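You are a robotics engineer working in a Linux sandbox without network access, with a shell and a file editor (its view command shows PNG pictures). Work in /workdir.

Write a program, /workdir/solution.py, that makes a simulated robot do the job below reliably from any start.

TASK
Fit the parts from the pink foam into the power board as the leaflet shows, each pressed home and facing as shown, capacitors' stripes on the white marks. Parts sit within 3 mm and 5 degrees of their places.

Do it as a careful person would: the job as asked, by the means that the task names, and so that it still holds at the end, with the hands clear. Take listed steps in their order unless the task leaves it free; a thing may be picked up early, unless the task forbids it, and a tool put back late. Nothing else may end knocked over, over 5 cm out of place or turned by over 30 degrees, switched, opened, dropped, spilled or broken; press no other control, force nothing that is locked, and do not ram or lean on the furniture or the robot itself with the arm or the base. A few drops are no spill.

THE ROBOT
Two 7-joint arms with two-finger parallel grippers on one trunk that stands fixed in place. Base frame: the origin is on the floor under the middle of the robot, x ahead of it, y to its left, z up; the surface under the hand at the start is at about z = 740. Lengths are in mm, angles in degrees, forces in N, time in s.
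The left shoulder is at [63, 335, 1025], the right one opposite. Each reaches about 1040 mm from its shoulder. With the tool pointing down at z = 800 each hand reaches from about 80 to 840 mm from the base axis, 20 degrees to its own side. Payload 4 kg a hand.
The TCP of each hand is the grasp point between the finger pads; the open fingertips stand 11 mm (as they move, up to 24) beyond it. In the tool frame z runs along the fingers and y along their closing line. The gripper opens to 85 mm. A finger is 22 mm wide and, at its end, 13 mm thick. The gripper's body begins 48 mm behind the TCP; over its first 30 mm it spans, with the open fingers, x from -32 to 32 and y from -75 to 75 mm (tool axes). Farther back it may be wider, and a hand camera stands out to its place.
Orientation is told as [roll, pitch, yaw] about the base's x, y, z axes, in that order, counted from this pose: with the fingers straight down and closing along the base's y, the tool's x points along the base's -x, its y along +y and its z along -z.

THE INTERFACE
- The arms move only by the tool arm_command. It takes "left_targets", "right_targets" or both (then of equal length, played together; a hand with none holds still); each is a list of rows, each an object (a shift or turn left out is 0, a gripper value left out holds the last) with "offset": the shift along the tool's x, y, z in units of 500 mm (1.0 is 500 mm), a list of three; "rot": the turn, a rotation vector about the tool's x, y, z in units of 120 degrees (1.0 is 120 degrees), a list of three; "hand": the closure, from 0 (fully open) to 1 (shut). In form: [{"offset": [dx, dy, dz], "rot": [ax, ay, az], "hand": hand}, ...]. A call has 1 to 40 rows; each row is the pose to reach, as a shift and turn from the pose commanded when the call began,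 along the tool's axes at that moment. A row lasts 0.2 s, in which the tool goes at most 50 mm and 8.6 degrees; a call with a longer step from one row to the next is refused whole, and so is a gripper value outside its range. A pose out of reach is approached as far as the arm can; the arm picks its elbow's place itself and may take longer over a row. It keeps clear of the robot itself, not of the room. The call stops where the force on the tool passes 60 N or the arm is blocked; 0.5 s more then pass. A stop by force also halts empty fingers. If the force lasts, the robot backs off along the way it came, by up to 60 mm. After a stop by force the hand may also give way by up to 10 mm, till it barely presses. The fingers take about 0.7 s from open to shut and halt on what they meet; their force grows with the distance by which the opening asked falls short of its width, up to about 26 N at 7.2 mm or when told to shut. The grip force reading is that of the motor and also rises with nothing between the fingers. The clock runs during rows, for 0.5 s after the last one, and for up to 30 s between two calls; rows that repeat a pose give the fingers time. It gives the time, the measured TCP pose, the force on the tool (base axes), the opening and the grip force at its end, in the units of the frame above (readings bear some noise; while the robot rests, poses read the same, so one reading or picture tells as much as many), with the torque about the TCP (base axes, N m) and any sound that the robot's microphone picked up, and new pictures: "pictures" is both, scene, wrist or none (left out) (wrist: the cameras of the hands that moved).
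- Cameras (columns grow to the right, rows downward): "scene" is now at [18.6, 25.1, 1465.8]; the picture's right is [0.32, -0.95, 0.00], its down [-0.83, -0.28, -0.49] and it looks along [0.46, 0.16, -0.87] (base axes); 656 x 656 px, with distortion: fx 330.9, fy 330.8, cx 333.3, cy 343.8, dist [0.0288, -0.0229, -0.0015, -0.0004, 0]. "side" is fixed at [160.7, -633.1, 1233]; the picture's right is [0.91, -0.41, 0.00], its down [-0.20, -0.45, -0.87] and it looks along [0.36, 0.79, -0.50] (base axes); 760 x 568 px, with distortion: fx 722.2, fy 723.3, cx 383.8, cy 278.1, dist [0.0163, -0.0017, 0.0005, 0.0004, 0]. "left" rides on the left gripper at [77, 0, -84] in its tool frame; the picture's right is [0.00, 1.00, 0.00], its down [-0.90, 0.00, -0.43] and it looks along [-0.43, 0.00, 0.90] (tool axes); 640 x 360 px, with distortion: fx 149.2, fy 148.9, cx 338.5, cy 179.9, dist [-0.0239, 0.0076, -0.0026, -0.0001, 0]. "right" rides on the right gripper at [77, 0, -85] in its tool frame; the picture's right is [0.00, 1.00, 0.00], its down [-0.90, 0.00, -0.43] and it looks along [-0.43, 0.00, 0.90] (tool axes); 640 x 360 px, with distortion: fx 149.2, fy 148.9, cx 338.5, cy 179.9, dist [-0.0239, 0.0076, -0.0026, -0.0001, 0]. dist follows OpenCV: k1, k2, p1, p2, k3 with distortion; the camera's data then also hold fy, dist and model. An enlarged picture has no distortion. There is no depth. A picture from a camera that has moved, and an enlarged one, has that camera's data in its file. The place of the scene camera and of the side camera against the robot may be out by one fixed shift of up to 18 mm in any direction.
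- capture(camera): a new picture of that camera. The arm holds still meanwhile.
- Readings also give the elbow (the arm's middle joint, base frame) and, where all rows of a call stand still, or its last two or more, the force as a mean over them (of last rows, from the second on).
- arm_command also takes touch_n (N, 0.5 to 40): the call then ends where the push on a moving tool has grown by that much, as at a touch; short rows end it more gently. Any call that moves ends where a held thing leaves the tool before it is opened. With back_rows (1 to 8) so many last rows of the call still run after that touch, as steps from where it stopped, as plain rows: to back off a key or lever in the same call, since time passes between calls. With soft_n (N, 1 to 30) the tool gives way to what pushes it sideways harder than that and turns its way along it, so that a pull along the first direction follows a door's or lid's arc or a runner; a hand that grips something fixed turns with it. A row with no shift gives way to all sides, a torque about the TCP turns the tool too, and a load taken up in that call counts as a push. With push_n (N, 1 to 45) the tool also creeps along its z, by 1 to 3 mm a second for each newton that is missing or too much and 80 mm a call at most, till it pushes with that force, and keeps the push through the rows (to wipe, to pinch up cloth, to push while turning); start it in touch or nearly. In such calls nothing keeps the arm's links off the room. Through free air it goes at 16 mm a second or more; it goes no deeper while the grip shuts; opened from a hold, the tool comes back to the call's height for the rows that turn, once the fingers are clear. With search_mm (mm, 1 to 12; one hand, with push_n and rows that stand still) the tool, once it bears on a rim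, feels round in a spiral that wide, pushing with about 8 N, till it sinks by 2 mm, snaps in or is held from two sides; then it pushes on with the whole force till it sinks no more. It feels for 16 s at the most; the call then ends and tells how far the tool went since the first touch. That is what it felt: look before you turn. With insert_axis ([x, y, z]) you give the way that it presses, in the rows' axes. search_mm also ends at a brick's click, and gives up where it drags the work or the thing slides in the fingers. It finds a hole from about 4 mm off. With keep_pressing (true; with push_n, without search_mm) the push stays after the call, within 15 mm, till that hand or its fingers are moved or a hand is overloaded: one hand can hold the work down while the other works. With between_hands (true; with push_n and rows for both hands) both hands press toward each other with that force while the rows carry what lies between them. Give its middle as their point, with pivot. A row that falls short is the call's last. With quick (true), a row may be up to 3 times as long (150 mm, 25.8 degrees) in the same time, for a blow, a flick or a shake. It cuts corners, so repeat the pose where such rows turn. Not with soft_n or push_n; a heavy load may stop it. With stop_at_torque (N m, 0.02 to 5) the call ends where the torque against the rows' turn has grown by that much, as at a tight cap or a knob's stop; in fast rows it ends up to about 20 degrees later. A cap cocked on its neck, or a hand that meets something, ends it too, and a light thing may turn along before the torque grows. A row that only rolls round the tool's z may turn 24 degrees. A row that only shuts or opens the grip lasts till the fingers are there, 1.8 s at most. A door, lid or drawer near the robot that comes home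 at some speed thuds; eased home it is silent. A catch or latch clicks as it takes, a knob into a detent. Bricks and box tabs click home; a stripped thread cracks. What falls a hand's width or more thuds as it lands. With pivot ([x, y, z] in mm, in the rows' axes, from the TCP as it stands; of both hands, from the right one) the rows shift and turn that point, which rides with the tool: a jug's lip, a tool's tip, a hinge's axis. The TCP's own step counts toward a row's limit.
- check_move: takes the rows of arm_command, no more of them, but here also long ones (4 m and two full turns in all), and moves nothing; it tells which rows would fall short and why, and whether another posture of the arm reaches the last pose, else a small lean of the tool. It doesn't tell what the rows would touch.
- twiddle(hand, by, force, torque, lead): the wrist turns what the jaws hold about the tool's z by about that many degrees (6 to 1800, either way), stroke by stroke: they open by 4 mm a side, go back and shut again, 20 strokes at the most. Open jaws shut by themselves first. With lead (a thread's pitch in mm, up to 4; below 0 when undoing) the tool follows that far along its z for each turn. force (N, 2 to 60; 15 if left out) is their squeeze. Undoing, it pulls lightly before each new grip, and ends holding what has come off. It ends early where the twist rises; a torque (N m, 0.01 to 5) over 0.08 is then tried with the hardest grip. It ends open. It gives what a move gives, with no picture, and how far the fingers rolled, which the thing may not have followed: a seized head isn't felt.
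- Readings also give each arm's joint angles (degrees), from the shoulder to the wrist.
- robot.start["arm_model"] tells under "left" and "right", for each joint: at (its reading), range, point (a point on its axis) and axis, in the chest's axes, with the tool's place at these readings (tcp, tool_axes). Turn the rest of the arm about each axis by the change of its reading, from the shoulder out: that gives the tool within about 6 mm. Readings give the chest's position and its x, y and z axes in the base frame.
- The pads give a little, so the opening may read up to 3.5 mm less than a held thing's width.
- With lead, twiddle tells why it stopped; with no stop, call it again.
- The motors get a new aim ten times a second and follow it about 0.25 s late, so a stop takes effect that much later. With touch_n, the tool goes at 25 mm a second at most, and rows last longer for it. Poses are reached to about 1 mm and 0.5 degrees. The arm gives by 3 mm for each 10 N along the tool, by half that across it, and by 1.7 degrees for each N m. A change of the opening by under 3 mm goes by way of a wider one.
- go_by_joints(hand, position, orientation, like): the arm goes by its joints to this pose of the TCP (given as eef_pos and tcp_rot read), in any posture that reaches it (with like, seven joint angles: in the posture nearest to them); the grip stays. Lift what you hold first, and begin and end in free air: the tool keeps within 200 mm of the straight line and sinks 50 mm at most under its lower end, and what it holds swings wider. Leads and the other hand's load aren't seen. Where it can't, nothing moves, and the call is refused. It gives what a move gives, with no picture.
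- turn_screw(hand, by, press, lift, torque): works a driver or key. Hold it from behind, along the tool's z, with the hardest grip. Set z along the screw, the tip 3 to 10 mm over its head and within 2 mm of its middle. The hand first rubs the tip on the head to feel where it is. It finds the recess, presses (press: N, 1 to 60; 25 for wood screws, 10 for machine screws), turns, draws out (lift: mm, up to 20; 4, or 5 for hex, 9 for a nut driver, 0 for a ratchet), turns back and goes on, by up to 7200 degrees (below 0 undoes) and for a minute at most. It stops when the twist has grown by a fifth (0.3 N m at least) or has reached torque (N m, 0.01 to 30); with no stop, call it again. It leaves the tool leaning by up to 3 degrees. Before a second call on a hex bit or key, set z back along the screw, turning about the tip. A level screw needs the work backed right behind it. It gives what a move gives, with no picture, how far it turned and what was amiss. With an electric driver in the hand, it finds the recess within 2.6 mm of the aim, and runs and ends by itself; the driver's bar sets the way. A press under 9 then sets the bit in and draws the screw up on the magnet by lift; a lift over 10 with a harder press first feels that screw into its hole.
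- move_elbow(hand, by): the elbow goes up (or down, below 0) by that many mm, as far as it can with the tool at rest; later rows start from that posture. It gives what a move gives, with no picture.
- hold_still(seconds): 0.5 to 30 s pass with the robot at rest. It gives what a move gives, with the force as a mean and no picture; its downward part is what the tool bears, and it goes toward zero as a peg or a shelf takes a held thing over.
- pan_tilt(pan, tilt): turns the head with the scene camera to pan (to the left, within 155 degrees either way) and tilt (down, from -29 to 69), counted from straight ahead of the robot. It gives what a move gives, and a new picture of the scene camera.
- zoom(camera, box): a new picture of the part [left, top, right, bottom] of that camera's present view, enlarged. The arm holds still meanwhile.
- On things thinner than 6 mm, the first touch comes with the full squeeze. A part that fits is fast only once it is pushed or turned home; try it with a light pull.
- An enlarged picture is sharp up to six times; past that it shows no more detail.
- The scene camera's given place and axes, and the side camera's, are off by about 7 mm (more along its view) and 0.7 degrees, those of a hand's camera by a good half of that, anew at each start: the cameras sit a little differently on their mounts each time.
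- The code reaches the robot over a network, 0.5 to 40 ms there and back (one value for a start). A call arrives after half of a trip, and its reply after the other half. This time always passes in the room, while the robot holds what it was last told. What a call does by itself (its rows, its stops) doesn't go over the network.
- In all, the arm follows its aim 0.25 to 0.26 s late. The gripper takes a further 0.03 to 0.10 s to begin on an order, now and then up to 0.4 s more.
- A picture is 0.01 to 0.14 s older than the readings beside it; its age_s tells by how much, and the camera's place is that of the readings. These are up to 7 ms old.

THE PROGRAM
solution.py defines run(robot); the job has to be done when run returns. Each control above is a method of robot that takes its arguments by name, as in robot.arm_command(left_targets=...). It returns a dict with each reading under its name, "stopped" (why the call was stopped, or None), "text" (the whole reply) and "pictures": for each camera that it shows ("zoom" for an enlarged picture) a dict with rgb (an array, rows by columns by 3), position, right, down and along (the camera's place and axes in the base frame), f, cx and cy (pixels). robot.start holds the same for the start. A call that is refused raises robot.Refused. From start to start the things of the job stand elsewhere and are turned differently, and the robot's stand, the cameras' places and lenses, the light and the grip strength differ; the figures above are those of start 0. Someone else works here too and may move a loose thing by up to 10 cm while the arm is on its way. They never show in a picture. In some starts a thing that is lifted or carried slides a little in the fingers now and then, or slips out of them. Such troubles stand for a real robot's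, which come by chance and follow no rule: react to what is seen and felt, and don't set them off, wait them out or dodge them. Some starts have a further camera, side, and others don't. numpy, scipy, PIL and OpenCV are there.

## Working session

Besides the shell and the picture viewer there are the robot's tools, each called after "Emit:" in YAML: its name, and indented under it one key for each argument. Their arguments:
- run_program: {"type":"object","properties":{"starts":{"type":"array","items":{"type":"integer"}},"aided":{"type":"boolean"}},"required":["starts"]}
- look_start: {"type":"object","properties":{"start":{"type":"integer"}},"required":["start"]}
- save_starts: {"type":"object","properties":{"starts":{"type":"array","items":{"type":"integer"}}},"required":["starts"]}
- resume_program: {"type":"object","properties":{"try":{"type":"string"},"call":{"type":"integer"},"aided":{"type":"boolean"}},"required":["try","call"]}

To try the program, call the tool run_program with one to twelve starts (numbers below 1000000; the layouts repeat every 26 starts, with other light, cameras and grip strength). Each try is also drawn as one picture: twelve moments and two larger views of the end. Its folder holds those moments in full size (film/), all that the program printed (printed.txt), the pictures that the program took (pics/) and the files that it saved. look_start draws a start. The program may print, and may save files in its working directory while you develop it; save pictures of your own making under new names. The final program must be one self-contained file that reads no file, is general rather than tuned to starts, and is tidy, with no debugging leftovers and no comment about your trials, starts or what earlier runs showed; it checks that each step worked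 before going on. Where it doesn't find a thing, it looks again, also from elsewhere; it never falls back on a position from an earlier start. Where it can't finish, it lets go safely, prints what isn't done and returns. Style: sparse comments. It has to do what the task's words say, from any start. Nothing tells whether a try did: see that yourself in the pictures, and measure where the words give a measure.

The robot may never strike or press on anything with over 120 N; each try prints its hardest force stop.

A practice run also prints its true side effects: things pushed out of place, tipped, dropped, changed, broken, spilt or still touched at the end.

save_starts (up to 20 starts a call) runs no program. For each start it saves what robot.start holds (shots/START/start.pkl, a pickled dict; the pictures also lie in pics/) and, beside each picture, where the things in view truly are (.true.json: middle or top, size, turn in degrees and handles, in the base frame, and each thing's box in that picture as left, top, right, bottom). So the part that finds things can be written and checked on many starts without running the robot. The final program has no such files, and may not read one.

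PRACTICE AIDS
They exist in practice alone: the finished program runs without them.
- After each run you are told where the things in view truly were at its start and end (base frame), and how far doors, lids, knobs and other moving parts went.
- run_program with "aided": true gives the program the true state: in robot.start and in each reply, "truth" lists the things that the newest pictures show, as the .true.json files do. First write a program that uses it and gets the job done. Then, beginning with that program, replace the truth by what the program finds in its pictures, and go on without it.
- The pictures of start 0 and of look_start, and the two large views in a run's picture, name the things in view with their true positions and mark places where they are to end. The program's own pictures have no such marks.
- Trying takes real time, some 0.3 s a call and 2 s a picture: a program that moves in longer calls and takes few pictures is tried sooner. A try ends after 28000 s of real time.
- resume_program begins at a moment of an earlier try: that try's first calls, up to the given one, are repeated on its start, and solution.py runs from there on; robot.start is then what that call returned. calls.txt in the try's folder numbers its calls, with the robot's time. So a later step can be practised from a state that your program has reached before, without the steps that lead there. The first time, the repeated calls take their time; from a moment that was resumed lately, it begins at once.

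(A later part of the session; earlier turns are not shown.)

```bash
cd /workdir; cat src/c_fit.py
```

```text
# ---------------------------------------------------------------- fitting models to pictures

RANDOM = np.random.default_rng(0)
SLANTS, CHANCE = 8, 0.12
BOUNCES = np.log([(1, 1, 1), (1, 1, 1), (0.88, 1.02, 1.1), (1.28, 0.86, 0.87), (1.2, 1.0, 0.7)])


def colour_bins(rgb):
    coarse = (np.sqrt(np.clip(rgb, 0, 255) + 20.0) * 2.9 - 12.9).astype(np.int32)
    return (coarse[..., 0] * 36 + coarse[..., 1]) * 36 + coarse[..., 2]


def density(rgb):
    counts = np.bincount(colour_bins(rgb).ravel(), minlength=36 ** 3).astype(np.float32)
    return ndimage.gaussian_filter(counts.reshape(36, 36, 36), 0.55, truncate=2).ravel() / max(counts.sum(), 1)


def paint_density(colour, darkest, gloss, n=80000):
    shade = 1.25 * darkest ** RANDOM.random((n, 1))
    shade[::6] = 1.25 * darkest * RANDOM.uniform(0.45, 1, shade[::6].shape)
    tint = RANDOM.normal(0, 0.025, (n, 3)) + BOUNCES[RANDOM.integers(0, len(BOUNCES), n)] * RANDOM.random((n, 1)) ** 2
    matt = shade * colour * np.exp(tint * np.clip(1.6 - shade, 0.5, 1.2))
    sheen = gloss * shade ** 0.4 * np.exp(tint + RANDOM.normal(0, 0.85, (n, 1)))
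    return density((matt ** 2.2 + sheen ** 2.2) ** (1 / 2.2) + RANDOM.normal(0, 2.5, (n, 3)))


DENSITY = {name: paint_density(*paint) for name, paint in PAINTS.items()}


def surroundings(pixels):
    """The density of colours that are no part: those given, also in shadow, and a little of any."""
    pixels = pixels[::max(len(pixels) // 4000, 1)]
    return density(np.vstack([pixels, pixels, pixels * 0.8, pixels * 0.6])) + 3e-5


def likeness(bins, paints, background, rivals=()):
    """From -1 to 1: how much more the pixels look like one of the paints than like the background or a rival."""
    own = np.max([DENSITY[paint][bins] for paint in paints], 0)
    other = np.max([background[bins]] + [DENSITY[paint][bins] for paint in rivals], 0)
    return (own - other) / (own + other)


def blur(image, pixels):
    return cv2.GaussianBlur(image, (0, 0), max(pixels, 0.3))


class Window:
    """A small square picture from the eye, centred on a target, with step mm to a pixel there."""

    def __init__(self, eye, target, reach, step, right=None):
        along = unit(target - eye)
        right = np.cross(along, Z if abs(along[2]) < 0.8 else X) if right is None else right
        self.right = right = unit(right - along * (along @ right))
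        self.eye, self.step, self.half = eye, step, int(reach / step)
        self.size, self.range = 2 * self.half + 1, np.linalg.norm(target - eye)
        f = self.range / step
        K = np.array([[f, 0, self.half], [0, f, self.half], [0, 0, 1]]) @ [right, np.cross(along, right), along]
        self.matrix, self.to_ray = np.c_[K, -K @ eye], np.linalg.inv(K)

    def draw(self, solids):
        """For each pixel the inverse depth, the index of the solid in front (else -1) and its normal."""
        n = self.size
        near, owner, normal = np.zeros((n, n), np.float32), np.full((n, n), -1), np.zeros((n, n, 3), np.float32)
        for index, solid in enumerate(solids):
            q = solid.corners @ self.matrix[:, :3].T + self.matrix[:, 3]
            low, high = np.zeros(2, int), np.full(2, n)
            if q[:, 2].min() > 1:
                uv = q[:, :2] / q[:, 2:]
                low, high = np.clip(uv.min(0), 0, n).astype(int), np.clip(uv.max(0) + 1, 0, n).astype(int)
            above = solid.planes[:, :3] @ self.eye + solid.planes[:, 3] + 1e-7
            front = above > 0
            if (low >= high).any() or not front.any():
                continue
            a, b, c = (-(solid.planes[:, :3] @ self.to_ray).T / above).astype(np.float32)[..., None, None]
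            u, v = (np.arange(low[k], high[k], dtype=np.float32) for k in (0, 1))
            s = a * u + (b * v[:, None] + c)
            enter, cut = s[front], np.s_[low[1]:high[1], low[0]:high[0]]
            first = enter.min(0)
            hit = (first > s[~front].max(0)) & (first > near[cut])
            near[cut][hit], owner[cut][hit] = first[hit], index
            normal[cut][hit] = solid.planes[front, :3][enter[:, hit].argmin(0)]
        return near, owner, normal


def slopes(image):
    return cv2.Sobel(image, -1, 1, 0), cv2.Sobel(image, -1, 0, 1)


def stencil(kind, eye, band, count, step, covers=(), right=None):
    """Probes of a part seen from the eye (in its frame): place, channel and signed weight. Also how rich the view is.

    Channel 0 tells edges, 1 any paint of the part, and the next ones one paint each. The last ones
    tell edges by their slant, and are used if the picture's right is given.
    """
    window = Window(eye, kind.middle, 1.08 * kind.radius + 2.5 * band, step, right)
    near, owner, normal = window.draw(kind.solids)
    paint = np.array([kind.paints.index(solid.paint) for solid in kind.solids] + [-1])[owner]
    patch = 2 * paint + np.array([solid in kind.marks for solid in kind.solids] + [False])[owner]
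    edges = np.zeros(near.shape, np.float32)
    for a, b in ((np.s_[1:], np.s_[:-1]), (np.s_[:, 1:], np.s_[:, :-1])):
        jump = np.abs(near[a] - near[b]) * window.range ** 2 > 1.5 + 3 * step
        edge = (patch[a] != patch[b]) | jump | (paint[a] >= 0) & ((normal[a] * normal[b]).sum(-1) < 0.8)
        edges[a] = np.maximum(edges[a], edge)
        edges[b] = np.maximum(edges[b], edge)
    wide = band / step
    inside = (owner >= 0).astype(np.float32)
    layers = [blur(edges, 0.4 * wide), inside] + [(paint == k).astype(np.float32) for k in range(len(kind.paints))]
    weights = np.array([layer - share * blur(layer, wide) for layer, share in zip(layers, [1] + [0.9] * 9)])
    weights[0] *= 0.5 * np.abs(weights[1:]).sum() / np.abs(weights[0]).sum() if right is None else 1.5 * wide
    spread = (blur(near, wide) + 1e-9 / window.range) / (blur(inside, wide) + 1e-9)
    near = np.where(owner >= 0, near, spread)
    total = np.abs(weights).sum()
    if covers:
        front, cover, _ = window.draw(covers)
        clutter = np.array([solid.paint != 'ground' for solid in covers] + [False])[cover]
        hidden = ((front > near) | clutter & (owner < 0)).astype(np.uint8)
        weights *= cv2.dilate(hidden, np.ones((2 * int(wide / 2) + 3,) * 2)) == 0
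    sums = np.cumsum(np.abs(weights), dtype=float)
    picks = np.searchsorted(sums, (np.arange(count) + RANDOM.random(count)) * sums[-1] / count)
    channel, v, u = np.unravel_index(np.minimum(picks, len(sums) - 1), weights.shape)
    points = eye + np.c_[u, v, np.ones(count)] @ window.to_ray.T / near[v, u, None]
    weight = np.sign(weights[channel, v, u]) * sums[-1] / total / count
    if right is not None:
        du, dv = slopes(blur(edges, 1))
        slant = np.arctan2(blur(2 * du * dv, 0.7 * wide), blur(du * du - dv * dv, 0.7 * wide))[v, u] / (2 * np.pi)
        channel = np.where(channel, channel, len(layers) + np.rint(slant * SLANTS) % SLANTS)
    probes = [part.astype(np.float32) for part in (np.c_[points, np.ones(count)].T, channel, weight)]
    return probes, total * step ** 2 / (30 * band * kind.radius)


class Sight:
    """What one view shows around a point, in the channels of a kind's stencils."""

    def __init__(self, view, kind, centre, slack=6, others=()):
        self.view, self.kind = view, kind
        scale = view.scale(centre)
        reach = 1.25 * kind.radius + slack + 6
        self.window = window = Window(view.pose.p, centre, reach, max(0.9 / scale, reach / 85))
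        H, size = view.matrix[:, :3] @ window.to_ray, (window.size,) * 2
        warp = lambda image, **border: cv2.warpPerspective(
            image, H, size, flags=cv2.INTER_LINEAR | cv2.WARP_INVERSE_MAP, **border)
        self.rgb = warp(blur(view.rgb, 0.4 * window.step * scale), borderMode=cv2.BORDER_REPLICATE)
        seen = warp(np.ones(view.rgb.shape[:2], np.float32)) > 0.99
        self.covers = view.covers + list(others)
        far = np.hypot(*(np.indices(size) - window.half)) * window.step > kind.radius + slack / 2
        bins, around = colour_bins(self.rgb), far & seen
        for paint in kind.paints:
            alike = around & (DENSITY[paint][bins] > 2e-4)
            if alike.sum() < 0.25 * around.sum():
                around &= ~alike
        background = surroundings(self.rgb[around])
        du, dv = slopes(blur(np.log(self.rgb + np.float32(25)), 0.7))
        across = np.array([np.sqrt(((du * np.cos(a) + dv * np.sin(a)) ** 2).mean(-1))
                           for a in np.arange(SLANTS) * np.pi / SLANTS])
        edges = np.vstack([across.max(0)[None], (across - np.roll(across, SLANTS // 2, 0)).clip(0)])
        edges = 2 * edges / (edges + 0.25) - 1
        maps = [edges[0], likeness(bins, kind.paints, background)]
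        maps += [likeness(bins, [paint], background, [p for p in kind.paints if p != paint and {p, paint} != {'white', 'metal'}])
                 for paint in kind.paints] + list(edges[1:])
        seen[[0, -1]] = seen[:, [0, -1]] = False
        self.maps, self.seen = np.array(maps, np.float32), seen

    def soften(self, mm):
        self.stack = np.vstack([blur(layer, mm / self.window.step) * self.seen for layer in self.maps])

    def probes(self, pose, band, count):
        """The stencil of the part at a pose. Readies the picture for it."""
        back, band = pose.inv(), max(band, 1.6 * self.window.step)
        self.soften(0.3 * band)
        return stencil(self.kind, back(self.window.eye), band, count, max(band / 2.5, self.kind.radius / 45),
                       [solid.placed(back) for solid in self.covers], back.R @ self.window.right)

    def score(self, frames, points, channel, weight):
        """How well the probes agree with the picture, for each of the 4 x 4 frames."""
        q = (self.window.matrix @ frames).astype(np.float32) @ points
        v = np.clip(q[:, 1] / q[:, 2], 0, self.window.size - 1) + channel * self.window.size
        return (cv2.remap(self.stack, q[:, 0] / q[:, 2], v, cv2.INTER_LINEAR) * weight).sum(-1)


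def frames_of(kind, turns, middles):
    frames = np.tile(np.eye(4), (len(middles), 1, 1))
    frames[:, :3, :3], frames[:, :3, 3] = turns, middles - turns @ kind.middle
    return frames


def sphere(n):
    z, a = 1 - (2 * np.arange(n) + 1) / n, np.arange(n) * np.pi * (3 - 5 ** 0.5)
    return np.c_[np.sqrt(1 - z * z) * np.cos(a), np.sqrt(1 - z * z) * np.sin(a), z]


DIRECTIONS = sphere(200)


def rough_score(kind, sights, turns, middles):
    band = 1 + kind.radius / 16
    if kind.stencils is None:
        made = [stencil(kind, kind.middle + 280 * d, band, 160, kind.radius / 26)[0] for d in DIRECTIONS]
        kind.stencils = [np.array(part) for part in zip(*made)]
    frames, total = frames_of(kind, turns, middles), 0
    for sight in sights:
        pick = (((sight.window.eye - middles)[:, None] @ turns)[:, 0] @ DIRECTIONS.T).argmax(1)
        total += sight.score(frames, *(part[pick] for part in kind.stencils))
    return total / len(sights)


def search(kind, sights, spot, floor, n=2400):
    """The best pose of a part near a spot, with no other guess. floor gives the height that bears it."""
    for sight in sights:
        sight.soften(0.6 + kind.radius / 50)
    rests = Rotation.from_rotvec([[0, 0, 0], [180, 0, 0], [0, 90, 0], [0, -90, 0]] + 2 * [[90, 0, 0], [-90, 0, 0]],
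                                 degrees=True)[RANDOM.integers(0, 8, n)]
    spin = lambda: Rotation.from_rotvec(RANDOM.uniform(0, 2 * np.pi, (n, 1)) * Z)
    turns = (spin() * (rests * spin() if kind.rolls else rests)).as_matrix()
    odd = np.arange(n) % 3 == 0
    turns[odd] = Rotation.from_quat(RANDOM.normal(size=(odd.sum(), 4))).as_matrix()
    middles = spot + RANDOM.normal(0, 1 + kind.radius / 6, (n, 3))
    drop = -(turns[:, 2] @ (kind.hull.corners - kind.middle).T).min(1)
    levels = floor(middles + RANDOM.normal(0, 8, (n, 3)))
    sunk = (turns[:, 2, 2] > 0.9) * RANDOM.choice([0, PIN], n)
    middles[:, 2] = levels + drop - sunk + odd * RANDOM.uniform(0, 4, n)
    scores = rough_score(kind, sights, turns, middles)
    for keep, brood, size in ((90, 10, 1.0), (50, 14, 0.75), (24, 22, 0.55), (12, 30, 0.4), (5, 50, 0.25)):
        order, kept = np.argsort(-scores)[:600], []
        while len(order) and len(kept) < keep:
            kept.append(order[0])
            alike = np.einsum('nij,ij->n', turns[order], turns[order[0]]) > 1 + 2 * np.cos(np.radians(18))
            order = order[~alike | (np.linalg.norm(middles[order] - middles[order[0]], axis=1) > 4)]
        parents = np.repeat(kept, brood)
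        twist = Rotation.from_rotvec(RANDOM.normal(0, size, (len(parents), 3)) * [7, 7, 10], degrees=True)
        new = twist.as_matrix() @ turns[parents], middles[parents] + RANDOM.normal(0, size * (1 + kind.radius / 20), (len(parents), 3))
        scores = np.r_[scores[kept], rough_score(kind, sights, *new)]
        turns, middles = np.vstack([turns[kept], new[0]]), np.vstack([middles[kept], new[1]])
    frame = frames_of(kind, turns, middles)[scores.argmax()]
    return Pose(frame[:3, 3], frame[:3, :3]), scores.max()


SPREAD, FINE = (2, 2, 2, 6, 6, 8), (0.4, 0.4, 0.4, 1, 1, 1)


def refine(kind, sights, pose, spread=SPREAD, axes=np.eye(3), bands=(2.0, 1.2, 0.8), pull=0.002, least_shown=0.75):
    """Improves a pose by the cross-entropy method. spread is its doubt along and about the axes."""
    spread, start = np.array(spread, float), pose(kind.middle)
    mean, cover = np.zeros(6), np.eye(6)

    def frames(x):
        twist = Rotation.from_rotvec((x[:, 3:] * spread[3:]) @ axes.T, degrees=True).as_matrix()
        return frames_of(kind, twist @ pose.R, start + (x[:, :3] * spread[:3]) @ axes.T)

    def pose_at(x):
        frame = frames(x[None])[0]
        return Pose(frame[:3, 3], frame[:3, :3])

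    for band in bands:
        probes = [sight.probes(pose_at(mean), band, 1800 // (len(sights) + 1) + 200)[0] for sight in sights]
        shown = max(sum(np.abs(weight).sum() for _, _, weight in probes), least_shown * len(sights))
        agree = lambda f: sum(sight.score(f, *probe) for sight, probe in zip(sights, probes)) / shown
        for _ in range(5):
            x = RANDOM.normal(size=(40, 6)) @ np.linalg.cholesky(cover).T
            x = mean + np.vstack([x, -x])
            best = x[np.argsort(pull * (x ** 2).sum(1) - agree(frames(x)))[:14]]
            cover = 0.45 * cover + 0.55 * (best - mean).T @ (best - mean) / len(best) + 1e-5 * np.eye(6)
            mean = best.mean(0)
        cover = 1.5 * cover
    return pose_at(mean), float(agree(frames(mean[None]))[0])


def lookalikes(kind, pose, turns_over):
    """Poses in which the part fills nearly the same room."""
    spins = [turn(Z, a) for a in (range(0, 360, 45) if kind.rolls else (0, 180) if kind.faces else (0,))]
    if turns_over:
        size, swaps = kind.high - kind.low, []
        for R in Rotation.create_group('O').as_matrix():
            if np.abs(np.abs(R) @ size - size).max() < 0.25 * size.max() and \
                    not any(np.allclose(R, other @ turn(Z, 180)) or kind.rolls and np.allclose(R @ Z, other @ Z)
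                            for other in swaps):
                swaps.append(R)
        spins = [swap @ spin for swap in swaps for spin in spins]
    return [pose @ Pose(kind.middle - R @ kind.middle, R) for R in spins]


def evidence(kind, sights, pose):
    """How much of a part the pictures bear out, beyond chance."""
    frames, total = frames_of(kind, pose.R[None], pose(kind.middle)[None]), 0
    for sight in sights:
        probes, richness = sight.probes(pose, 1.0, 4000)
        total += richness * (sight.score(frames, *probes)[0] - CHANCE * np.abs(probes[2]).sum())
    return total / len(sights)


def cross_spins(kind, sights, pose):
    """The four spins of a can in which the cross on its top lies as in the pictures, if it is seen."""
    spins, darkness = np.arange(-44, 45, 2), 0
    angles, radii = np.radians(spins[:, None, None] + np.arange(45, 360, 90)[:, None]), np.linspace(0.2, 0.6, 7) * kind.high[1]
    arms = np.stack([radii * np.cos(angles), radii * np.sin(angles), 0 * radii * angles + kind.height], -1)
    shifts = np.array(list(itertools.product(*[np.linspace(-0.75, 0.75, 7)] * 2, [0])))
    for sight in sights:
        if angle(sight.window.eye - pose(kind.height * Z), pose.R[:, 2]) < 68:
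            grey, scale = np.log(sight.view.rgb[..., 1] + np.float32(25)), sight.view.scale(pose.p)
            ridges = np.clip(blur(grey, 0.5 * scale) - blur(grey, 0.12 * scale), -0.1, 0.1)
            uv = sight.view.project(pose(arms.reshape(-1, 3) + shifts[:, None])).astype(np.float32)
            found = cv2.remap(ridges, uv, None, cv2.INTER_LINEAR).reshape(len(shifts), len(spins), -1).mean(-1).max(0)
            darkness = darkness + found - np.median(found)
    if np.max(darkness) < 0.025:
        return []
    return [pose @ Pose(R=turn(Z, spins[darkness.argmax()] + a)) for a in (0, 90, 180, 270)]


def settle(kind, sights, pose, turns_over=True, trust=0.0, spread=SPREAD, axes=np.eye(3), **options):
    """The best fit from a pose and its lookalikes, its score, and by how much it beats those that face otherwise.

    Fits near the pose have a lead of trust.
    """
    def ranked(fits):
        lead = lambda other: trust * (differ(kind, pose, other) < 40) / (1 + (pose.gap(other)[0] / 4) ** 2)
        least = max(score for _, score in fits) - 0.12
        return sorted(((other, evidence(kind, sights, other) + lead(other)) for other, score in fits if score > least),
                      key=lambda fit: -fit[1])

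    shakes = RANDOM.normal(size=(3, 6)).clip(-1.5, 1.5) * spread
    starts = lookalikes(kind, pose, turns_over) + [
        pose.turned(from_rotvec(axes @ x[3:]), pose(kind.middle)).moved(axes @ x[:3]) for x in (*shakes, *-shakes)]
    fits, spread = ranked([refine(kind, sights, start, spread, axes, (2.0, 1.2), **options) for start in starts]), 0.4 * np.array(spread)
    best, score = refine(kind, sights, fits[0][0], np.maximum(spread, FINE), axes, (1.1, 0.8), **options)
    spins = cross_spins(kind, sights, best) if kind.rolls else []
    if spins:
        fits = ranked([refine(kind, sights, spin, FINE, axes, (0.9,), **options) for spin in spins])
        best = fits[0][0]
    return best, score, fits[0][1] - max((merit for other, merit in fits if differ(kind, best, other) > 50), default=0)


def differ(kind, a, b):
    """The angle between two poses of a part, but for a half turn that changes nothing."""
    return min(a.gap(b)[1], 180 if kind.faces else a.gap(b @ Pose(R=turn(Z, 180)))[1])
```

```bash
cd /workdir; cat src/c_world.py
```

```text
# ---------------------------------------------------------------- the bench

TABLE, FOAM_RISE, BOARD_RISE, PLATE_RISE, TALLEST = 740, 13, 30, 8, 150
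BOARD_SIZE, PLATE_SIZE = (250, 180), (274, 204)
LEAFLET_WIDTH, LEAFLET_LEAN = 420, 30
SLOTS = [(KINDS[key], np.array([x, y, 0.0])) for step in STEPS for key, x, y in step]
ORDER = [step.tolist() for step in np.split(np.arange(len(SLOTS)), np.cumsum([len(step) for step in STEPS[:-1]]))]


class Part:
    def __init__(self, kind, pose, score=1.0):
        self.kind, self.pose, self.score, self.failed = kind, pose, score, []

    @property
    def middle(self):
        return self.pose(self.kind.middle)

    @property
    def hull(self):
        return self.kind.hull.placed(self.pose)

    def overlaps(self, other):
        if np.linalg.norm(self.middle - other.middle) > self.kind.radius + other.kind.radius:
            return False
        shares = [np.mean(a.hull.distance(b.pose(b.kind.skin[::7])) < -1) for a, b in ((self, other), (other, self))]
        return max(shares) > 0.12


def disc(radius):
    return cv2.getStructuringElement(cv2.MORPH_ELLIPSE, (2 * radius + 1,) * 2)


def find_face(views, ground, z):
    """Pose and size of the largest level face of a colour, or None."""
    grid = Grid((500, 0), 650, 2)
    votes, seen = (sum(view.flatten(mask(view.rgb).astype(np.float32), grid, z) for view in views)
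                   for mask in (ground, lambda rgb: rgb[..., 0] >= 0))
    mask = cv2.morphologyEx((votes > 0.5 * seen + 1e-3).astype(np.uint8), cv2.MORPH_CLOSE, np.ones((3, 3)))
    outlines = cv2.findContours(cv2.morphologyEx(mask, cv2.MORPH_OPEN, np.ones((5, 5))), cv2.RETR_EXTERNAL,
                                cv2.CHAIN_APPROX_NONE)[0]
    outline = max(outlines, key=cv2.contourArea, default=None)
    if outline is None or cv2.contourArea(outline) * grid.step ** 2 < 25000:
        return None
    edge, tries = grid.at(outline[:, 0, 1], outline[:, 0, 0]), []
    for yaw in cv2.minAreaRect(outline)[2] + np.arange(-4, 4, 0.25):
        depths = edge @ turn(Z, yaw)[:2, :2] @ np.c_[np.eye(2), -np.eye(2)]
        sides = np.array([np.median(depth[depth > depth.max() - 14]) for depth in depths.T])
        tries.append((np.abs(depths - sides).min(1).clip(max=3).sum(), yaw, sides))
    _, yaw, sides = min(tries, key=lambda result: result[0])
    return Pose(z * Z, turn(Z, yaw)).along((*(sides[:2] - sides[2:]) / 2, 0)), sides[:2] + sides[2:] + grid.step


def register(moving, fixed):
    """The level pose that lays one set of points best on another."""
    a, b = (points[:, 0] + 1j * points[:, 1] for points in (moving, fixed))
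    spin = np.vdot(a - a.mean(), b - b.mean())
    R = turn(Z, np.degrees(np.angle(spin)))
    return Pose(fixed.mean(0) - R @ moving.mean(0), R)


class Bench:
    """Where everything is."""

    def __init__(self):
        self.table, self.grid = TABLE, Grid((480, 0), (420, 720), 2)
        self.tall = np.zeros(self.grid.shape, np.float32)
        self.floor, self.bare = self.tall + TABLE, self.tall == 0
        self.foam = self.foam_size = self.board = None
        self.loose, self.fitted, self.phantoms = [], {}, []

    def set_board(self, board):
        self.board = board
        self.fixtures = [block(*self.foam_size + 6, (-FOAM_RISE, 0), 'ground').placed(self.foam),
                         block(*BOARD_SIZE, (-3, 0), 'ground').placed(board),
                         block(*PLATE_SIZE, (-BOARD_RISE, PLATE_RISE - BOARD_RISE), 'ground').placed(board)]
        self.faces = [block(*self.foam_size, (-0.1, 0), 'ground').placed(self.foam), self.fixtures[1]]
        self.floor = np.full(self.grid.shape, self.table, np.float32)
        for solid in self.fixtures[::-1]:
            corners = ((solid.corners[:, :2] - self.grid.low) / self.grid.step * 16).astype(np.int32)
            cv2.fillConvexPoly(self.floor, cv2.convexHull(corners), solid.corners[:, 2].max(), shift=4)
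        for index, part in self.fitted.items():
            part.pose = self.slot(index)

    @property
    def parts(self):
        return self.loose + list(self.fitted.values())

    def slot(self, index):
        return self.board.along(SLOTS[index][1])

    def empty_holes(self):
        return np.vstack([place + np.pad(kind.pins, ((0, 0), (0, 1)))
                          for index, (kind, place) in enumerate(SLOTS) if index not in self.fitted])

    def relief(self, without=None, unknown=True):
        """The height of everything but one part, for each cell."""
        heights = np.maximum(self.floor, self.table + unknown * self.tall)
        for part in self.parts:
            if part is not without:
                points = part.pose(part.kind.skin)
                np.maximum.at(heights, self.grid.cells(points), points[:, 2])
        return heights

    def skyline(self):
        """The height that a travelling hand keeps above."""
        return cv2.dilate(np.maximum(self.relief() + 8, self.table + 45), disc(5))

    def headroom(self, points, heights):
        return (points[:, 2] - heights[self.grid.cells(points)]).min()

    def obstacles(self, part):
        """Points on all that is around a part."""
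        heights, points = self.relief(part), self.grid.points()
        near = np.linalg.norm(points - part.middle * [1, 1, 0], axis=-1) < 130
        drops = heights - cv2.erode(heights, np.ones((3, 3)))
        walls = [points[near & (drops > 3)] + (heights - share * drops)[near & (drops > 3)][:, None] * Z
                 for share in (0.25, 0.5, 0.75)]
        return np.vstack([points[near] + heights[near][:, None] * Z] + walls)

    def free_spots(self, shoulder):
        """A few places with room, best on the foam and in reach of both arms, with their costs."""
        points, spots = self.grid.points(self.floor), []
        edge = (self.foam_size / 2 - np.abs(self.foam.inv()(points)[..., :2])).min(-1)
        free = self.bare & (self.relief() <= np.where(edge > 0, self.floor, self.table + 1))
        room = cv2.distanceTransform(free.astype(np.uint8), cv2.DIST_L2, 3) * self.grid.step
        own, other = (np.linalg.norm((points - shoulder * (1, side, 1))[..., :2], axis=-1) for side in (1, -1))
        costs = 0.3 * np.maximum(np.maximum(own, other), 600) + 3 * np.abs(own - own.clip(300, 640)) + 20 * (edge < 0)
        costs -= 2 * np.minimum(room, 55) + edge / 10
        for _ in range(4):
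            cell = np.unravel_index(costs.argmin(), costs.shape)
            spots.append((costs[cell], points[cell]))
            costs[np.linalg.norm(points - points[cell], axis=-1) < 45] = 1e6
        return spots

    def place_board(self, views, doubt):
        """Finds the board by the holes that are still empty. Its turn is known to within doubt."""
        empty = self.empty_holes()
        dots = np.vstack([view.on_level(find_dots(view, self.board.p, printed_board), self.board.p[2])
                          for view in views])
        distinct = dots[np.unique(np.rint(dots / 3), axis=0, return_index=True)[1]]
        tries = [(yaw, *best_shift(Pose(self.board.p, turn(Z, yaw))(empty)[:, :2], distinct[:, :2], 30, 2.5))
                 for yaw in heading(self.board.R[:, 0]) + np.arange(-doubt, doubt, 1.5)]
        yaw, shift, _ = max(tries, key=lambda result: result[2])
        pose = Pose(self.board.p + [*shift, 0], turn(Z, yaw))
        for tolerance in (2.5, 1.5, 1):
            gaps, nearest = cKDTree(pose(empty)).query(dots)
            good = gaps < tolerance
            if len(set(nearest[good])) < 0.6 * len(empty):
                raise Trouble('the holes of the board were not recognised')
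            pose = register(empty[nearest[good]], dots[good])
        self.set_board(pose)

    def sights(self, kind, views, spot, slack=6, without=None, most=4):
        views = sorted((view for view in views if view.shows(spot, 4)), key=lambda view: -view.scale(spot))
        near = [part.hull for part in self.parts if part is not without and np.linalg.norm(part.middle - spot) < 70]
        return [Sight(view, kind, spot, slack, near + self.faces) for view in views[:most]]

    def search(self, kind, sights, spot):
        return search(kind, sights, spot, lambda points: self.floor[self.grid.cells(points)])[0]

    def plugged(self, part):
        """Whether a part's pins may stick in the foam or in its rim."""
        tips = (self.foam.inv() @ part.pose)([(*pin, -PIN) for pin in part.kind.pins])
        return part.pose.R[2, 2] > 0.7 and (np.abs(tips + 5.5 * Z) < (*self.foam_size / 2 + 7, 4.2)).all(1).any()

    def dropped(self, part, pose):
        """Takes a part to lie right under where it was lost. A score of 0 asks for a look."""
        part.pose, part.score, part.failed = pose.moved(-self.headroom(pose(part.kind.skin), self.floor) * Z), 0, []
        self.loose.append(part)

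    def unsunk(self, kind, pose):
        """A pose raised by the little that it reaches into the ground."""
        points = pose(kind.skin[kind.skin[:, 2] > 0])
        return pose.moved(np.clip(self.floor[self.grid.cells(points)].min() - points[:, 2].min(), 0, 2) * Z)

    def rests(self, part):
        """From 1 down: how well a part lies on the ground."""
        points = part.pose(part.kind.skin)
        gaps = points[:, 2] - self.floor[self.grid.cells(points)]
        sunk = -np.percentile(gaps[part.kind.skin[:, 2] > 0], 3)
        return 0.4 + 0.6 * np.exp(-(max(gaps.min() - 2, sunk - 2, 0) / 4) ** 2)


class Survey:
    """Finds the loose parts, and whatever else stands about, in views of the whole bench."""

    def __init__(self, bench, views):
        self.bench, self.views, self.grid = bench, views, bench.grid
        self.grounds = self.ground_pixels()
        self.background = surroundings(np.vstack([view.rgb[mask][::50] for view, mask in zip(views, self.grounds)]))

    def ground_pixels(self):
        """For each view, the pixels that show the bare table, foam or board."""
        bench, angles = self.bench, np.linspace(0, 2 * np.pi, 200)
        ring = bench.foam(np.c_[np.cos(angles), np.sin(angles), -np.ones(200)] * [*bench.foam_size / 2 + 60, FOAM_RISE])
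        samples = [view.rgb[tuple(view.project(ring[view.shows(ring)]).astype(int).T[::-1])] for view in self.views]
        usual, masks = np.log(np.median(np.vstack(samples), 0) + 8).astype(np.float32), []
        for view in self.views:
            red, green, blue = cv2.split(np.log(blur(view.rgb, 1) + np.float32(8)) - usual)
            table = (np.abs(red - green) < 0.13) & (np.abs(blue - green) < 0.13) & (green > -0.9)
            foam, board = (view.silhouette([face]) for face in bench.faces)
            ground = table | foam & pinkish(view.rgb) | board & orange(view.rgb)
            masks.append(ground & ~view.silhouette(view.covers, 12))
        return masks

    def carve(self, rises):
        """Bounds the height of unknown things: the way to any bit of ground that is seen is free."""
        known = self.bench.fixtures + [part.hull for part in self.bench.parts]
        masks = [cv2.erode((ground | view.silhouette(known, 5)).astype(np.uint8), disc(2))
                 for view, ground in zip(self.views, self.grounds)]
        lowest = np.full(self.grid.shape, TALLEST, np.float32)
        for rise in rises[::-1]:
            for view, mask in zip(self.views, masks):
                lowest[view.flatten(mask, self.grid, self.bench.table + rise) > 0] = rise
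        return lowest

    def map_obstacles(self):
        lowest = self.carve(range(0, TALLEST, 10))
        bare = cv2.morphologyEx((lowest == 0).astype(np.uint8), cv2.MORPH_OPEN, disc(3)) > 0
        ahead = np.indices(self.grid.shape)[1] - np.percentile(bare.argmax(1)[bare.any(1)], 30)
        tall = cv2.dilate(np.where((cv2.medianBlur(lowest, 5) > 30) & (ahead > 6), lowest, 0), disc(2))
        self.bench.tall, self.bench.bare = self.with_leaflet(tall), bare

    def with_leaflet(self, tall):
        """The leaflet leans back from the straightest stretch of what stands behind the foam."""
        cells, depths, lines = self.grid.points() - self.bench.foam.p, np.arange(100, 450, 2), []
        front = cells[np.arange(len(tall)), ((tall > 0) & (cells[..., 0] > 0)).argmax(1)]
        for yaw in np.arange(-30, 30, 0.5):
            near = (np.abs(front @ turn(Z, yaw)[:, 0] - depths[:, None]) < 3).astype(np.float32)
            shares = cv2.blur(near, (LEAFLET_WIDTH // self.grid.step, 1), borderType=cv2.BORDER_CONSTANT)
            depth, row = np.unravel_index(shares.argmax(), shares.shape)
            lines.append((shares.max(), yaw, depths[depth], front[row] @ turn(Z, yaw)[:, 1]))
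        share, yaw, depth, middle = max(lines)
        behind, aside, _ = np.moveaxis(cells @ turn(Z, yaw) - (depth, middle, 0), -1, 0)
        ramp = np.clip(behind / np.tan(np.radians(LEAFLET_LEAN)), 0, 2 * TALLEST)
        return np.where((share > 0.6) & (np.abs(aside) < LEAFLET_WIDTH / 2 + 18) & (behind > -20), ramp, tall)

    def openness(self, lowest, kind):
        """For each cell, how likely a place it is for a part: ringed by ground, and with nothing over it."""
        reach = int(kind.radius / self.grid.step)
        ring = (disc(reach + 5) - np.pad(disc(reach), 5)).astype(np.float32)
        share = cv2.filter2D((lowest < 10).astype(np.float32), -1, ring / ring.sum())
        off = self.grid.points() - self.bench.foam.p
        covered = cv2.dilate(cv2.medianBlur(lowest, 3), disc(4)) == TALLEST
        covered &= (off[..., 0] > 0) | (np.abs(off[..., 1]) > 260)
        on_board = cv2.dilate((self.bench.floor > self.bench.table + 20).astype(np.uint8), disc(6)) > 0
        return (0.3 + 0.7 * share) ** 2 * np.where(covered, 0.4, np.where(on_board, 0.6, 1))

    def unexplained(self, view):
        """The pixels that show no hand, no known part, no bare board and no dark rim of the foam or the board."""
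        bench = self.bench
        rims = view.silhouette(bench.fixtures[::2], 2) & ~view.silhouette(bench.faces) & (view.rgb[..., 1] < 70)
        rims |= view.silhouette(bench.faces[1:], 3) & orange(view.rgb)
        return ~(rims | view.silhouette(view.covers + [part.hull for part in bench.parts], 3))

    def blots(self, kind, clear, openness):
        """The places where the views agree on a blot of a kind's colours and size, and their strengths."""
        grid, levels = Grid(self.bench.foam.p + 60 * Y, (330, 520), 3), self.bench.table + np.array([7, 16, 26, 38, 50])
        table = [likeness(np.s_[:], paints, self.background).clip(0, 1) for paints in (kind.paints[:1], kind.paints)]
        table, total = np.pad(np.array([*table, np.ones_like(table[0])], np.float32).T, ((0, 1), (0, 0))), 0
        for view, mask in zip(self.views, clear):
            image = cv2.resize(np.take(table, np.where(mask, view.bins, len(table) - 1)[::2, ::2], 0), view.size)
            total = total + np.array([view.flatten(image, grid, z) for z in levels])
        cells, wide, strengths = self.grid.cells(grid.points()), 0.3 * kind.radius / grid.step, []
        for share, z in zip(total[..., :2] / (total[..., 2:] + 0.3), levels):
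            contrast = (blur(share, wide) - blur(share, 3 * wide)).clip(0)
            strengths.append(np.sqrt(contrast.prod(-1)) * openness[cells] * (z > self.bench.floor[cells] - 2))
        best, level = np.max(strengths, 0), np.argmax(strengths, 0)
        rows, columns = np.nonzero((best == cv2.dilate(best, disc(int(wide + 2)))) & (best > 0.02))
        order = np.argsort(-best[rows, columns])
        return zip(np.c_[grid.at(rows, columns), levels[level[rows, columns]]][order], best[rows, columns][order])

    def find_parts(self):
        """Fits models at the likeliest places, then at the places that these leave unexplained."""
        bench, tries, tried = self.bench, [], 2 * self.bench.phantoms
        wanted = [kind for k, (kind, _) in enumerate(SLOTS) if k not in bench.fitted]
        for part in bench.loose:
            sights = bench.sights(part.kind, self.views, part.middle, without=part)
            if sights:
                pose, score = refine(part.kind, sights, part.pose, (1, 1, 1, 3, 3, 3), bands=(2.0, 1.4))
                tries += [part] if score > 0.15 else []
                part.score = score
        bench.loose = list(tries)
        for least in (0.15, 0.1, 0.1, 0.06, 0.03):
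            lowest, clear = self.carve([3, 30, 45, 60, 90]), [self.unexplained(view) for view in self.views]
            for kind in dict.fromkeys(wanted):
                missing = wanted.count(kind) - sum(part.kind is kind and part.score > 2 * least for part in bench.loose)
                if not missing and (least < 0.1 or all(p.score > 0.3 for p in bench.loose if p.kind is kind)):
                    continue
                openness = self.openness(lowest, kind)
                spots = [spot for spot, strength in self.blots(kind, clear, openness)
                         if (missing or strength > 0.15) and
                         sum(other is kind and np.linalg.norm(spot - place) < 8 for other, place in tried) < 2]
                for spot in spots[:missing + 1]:
                    tried.append((kind, spot))
                    sights = bench.sights(kind, self.views, spot, 10)
                    if sights:
                        part = Part(kind, *refine(kind, sights, bench.search(kind, sights, spot), bands=(2.0, 1.4)))
                        part.score *= openness[self.grid.cells(part.middle)] * bench.rests(part)
                        tries.append(part)
            bench.loose, left = [], list(wanted)
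            for part in sorted(tries, key=lambda part: -part.score * part.kind.radius ** 0.5):
                if part.score > least and part.kind in left and not any(map(part.overlaps, bench.parts)):
                    left.remove(part.kind)
                    bench.loose.append(part)
```

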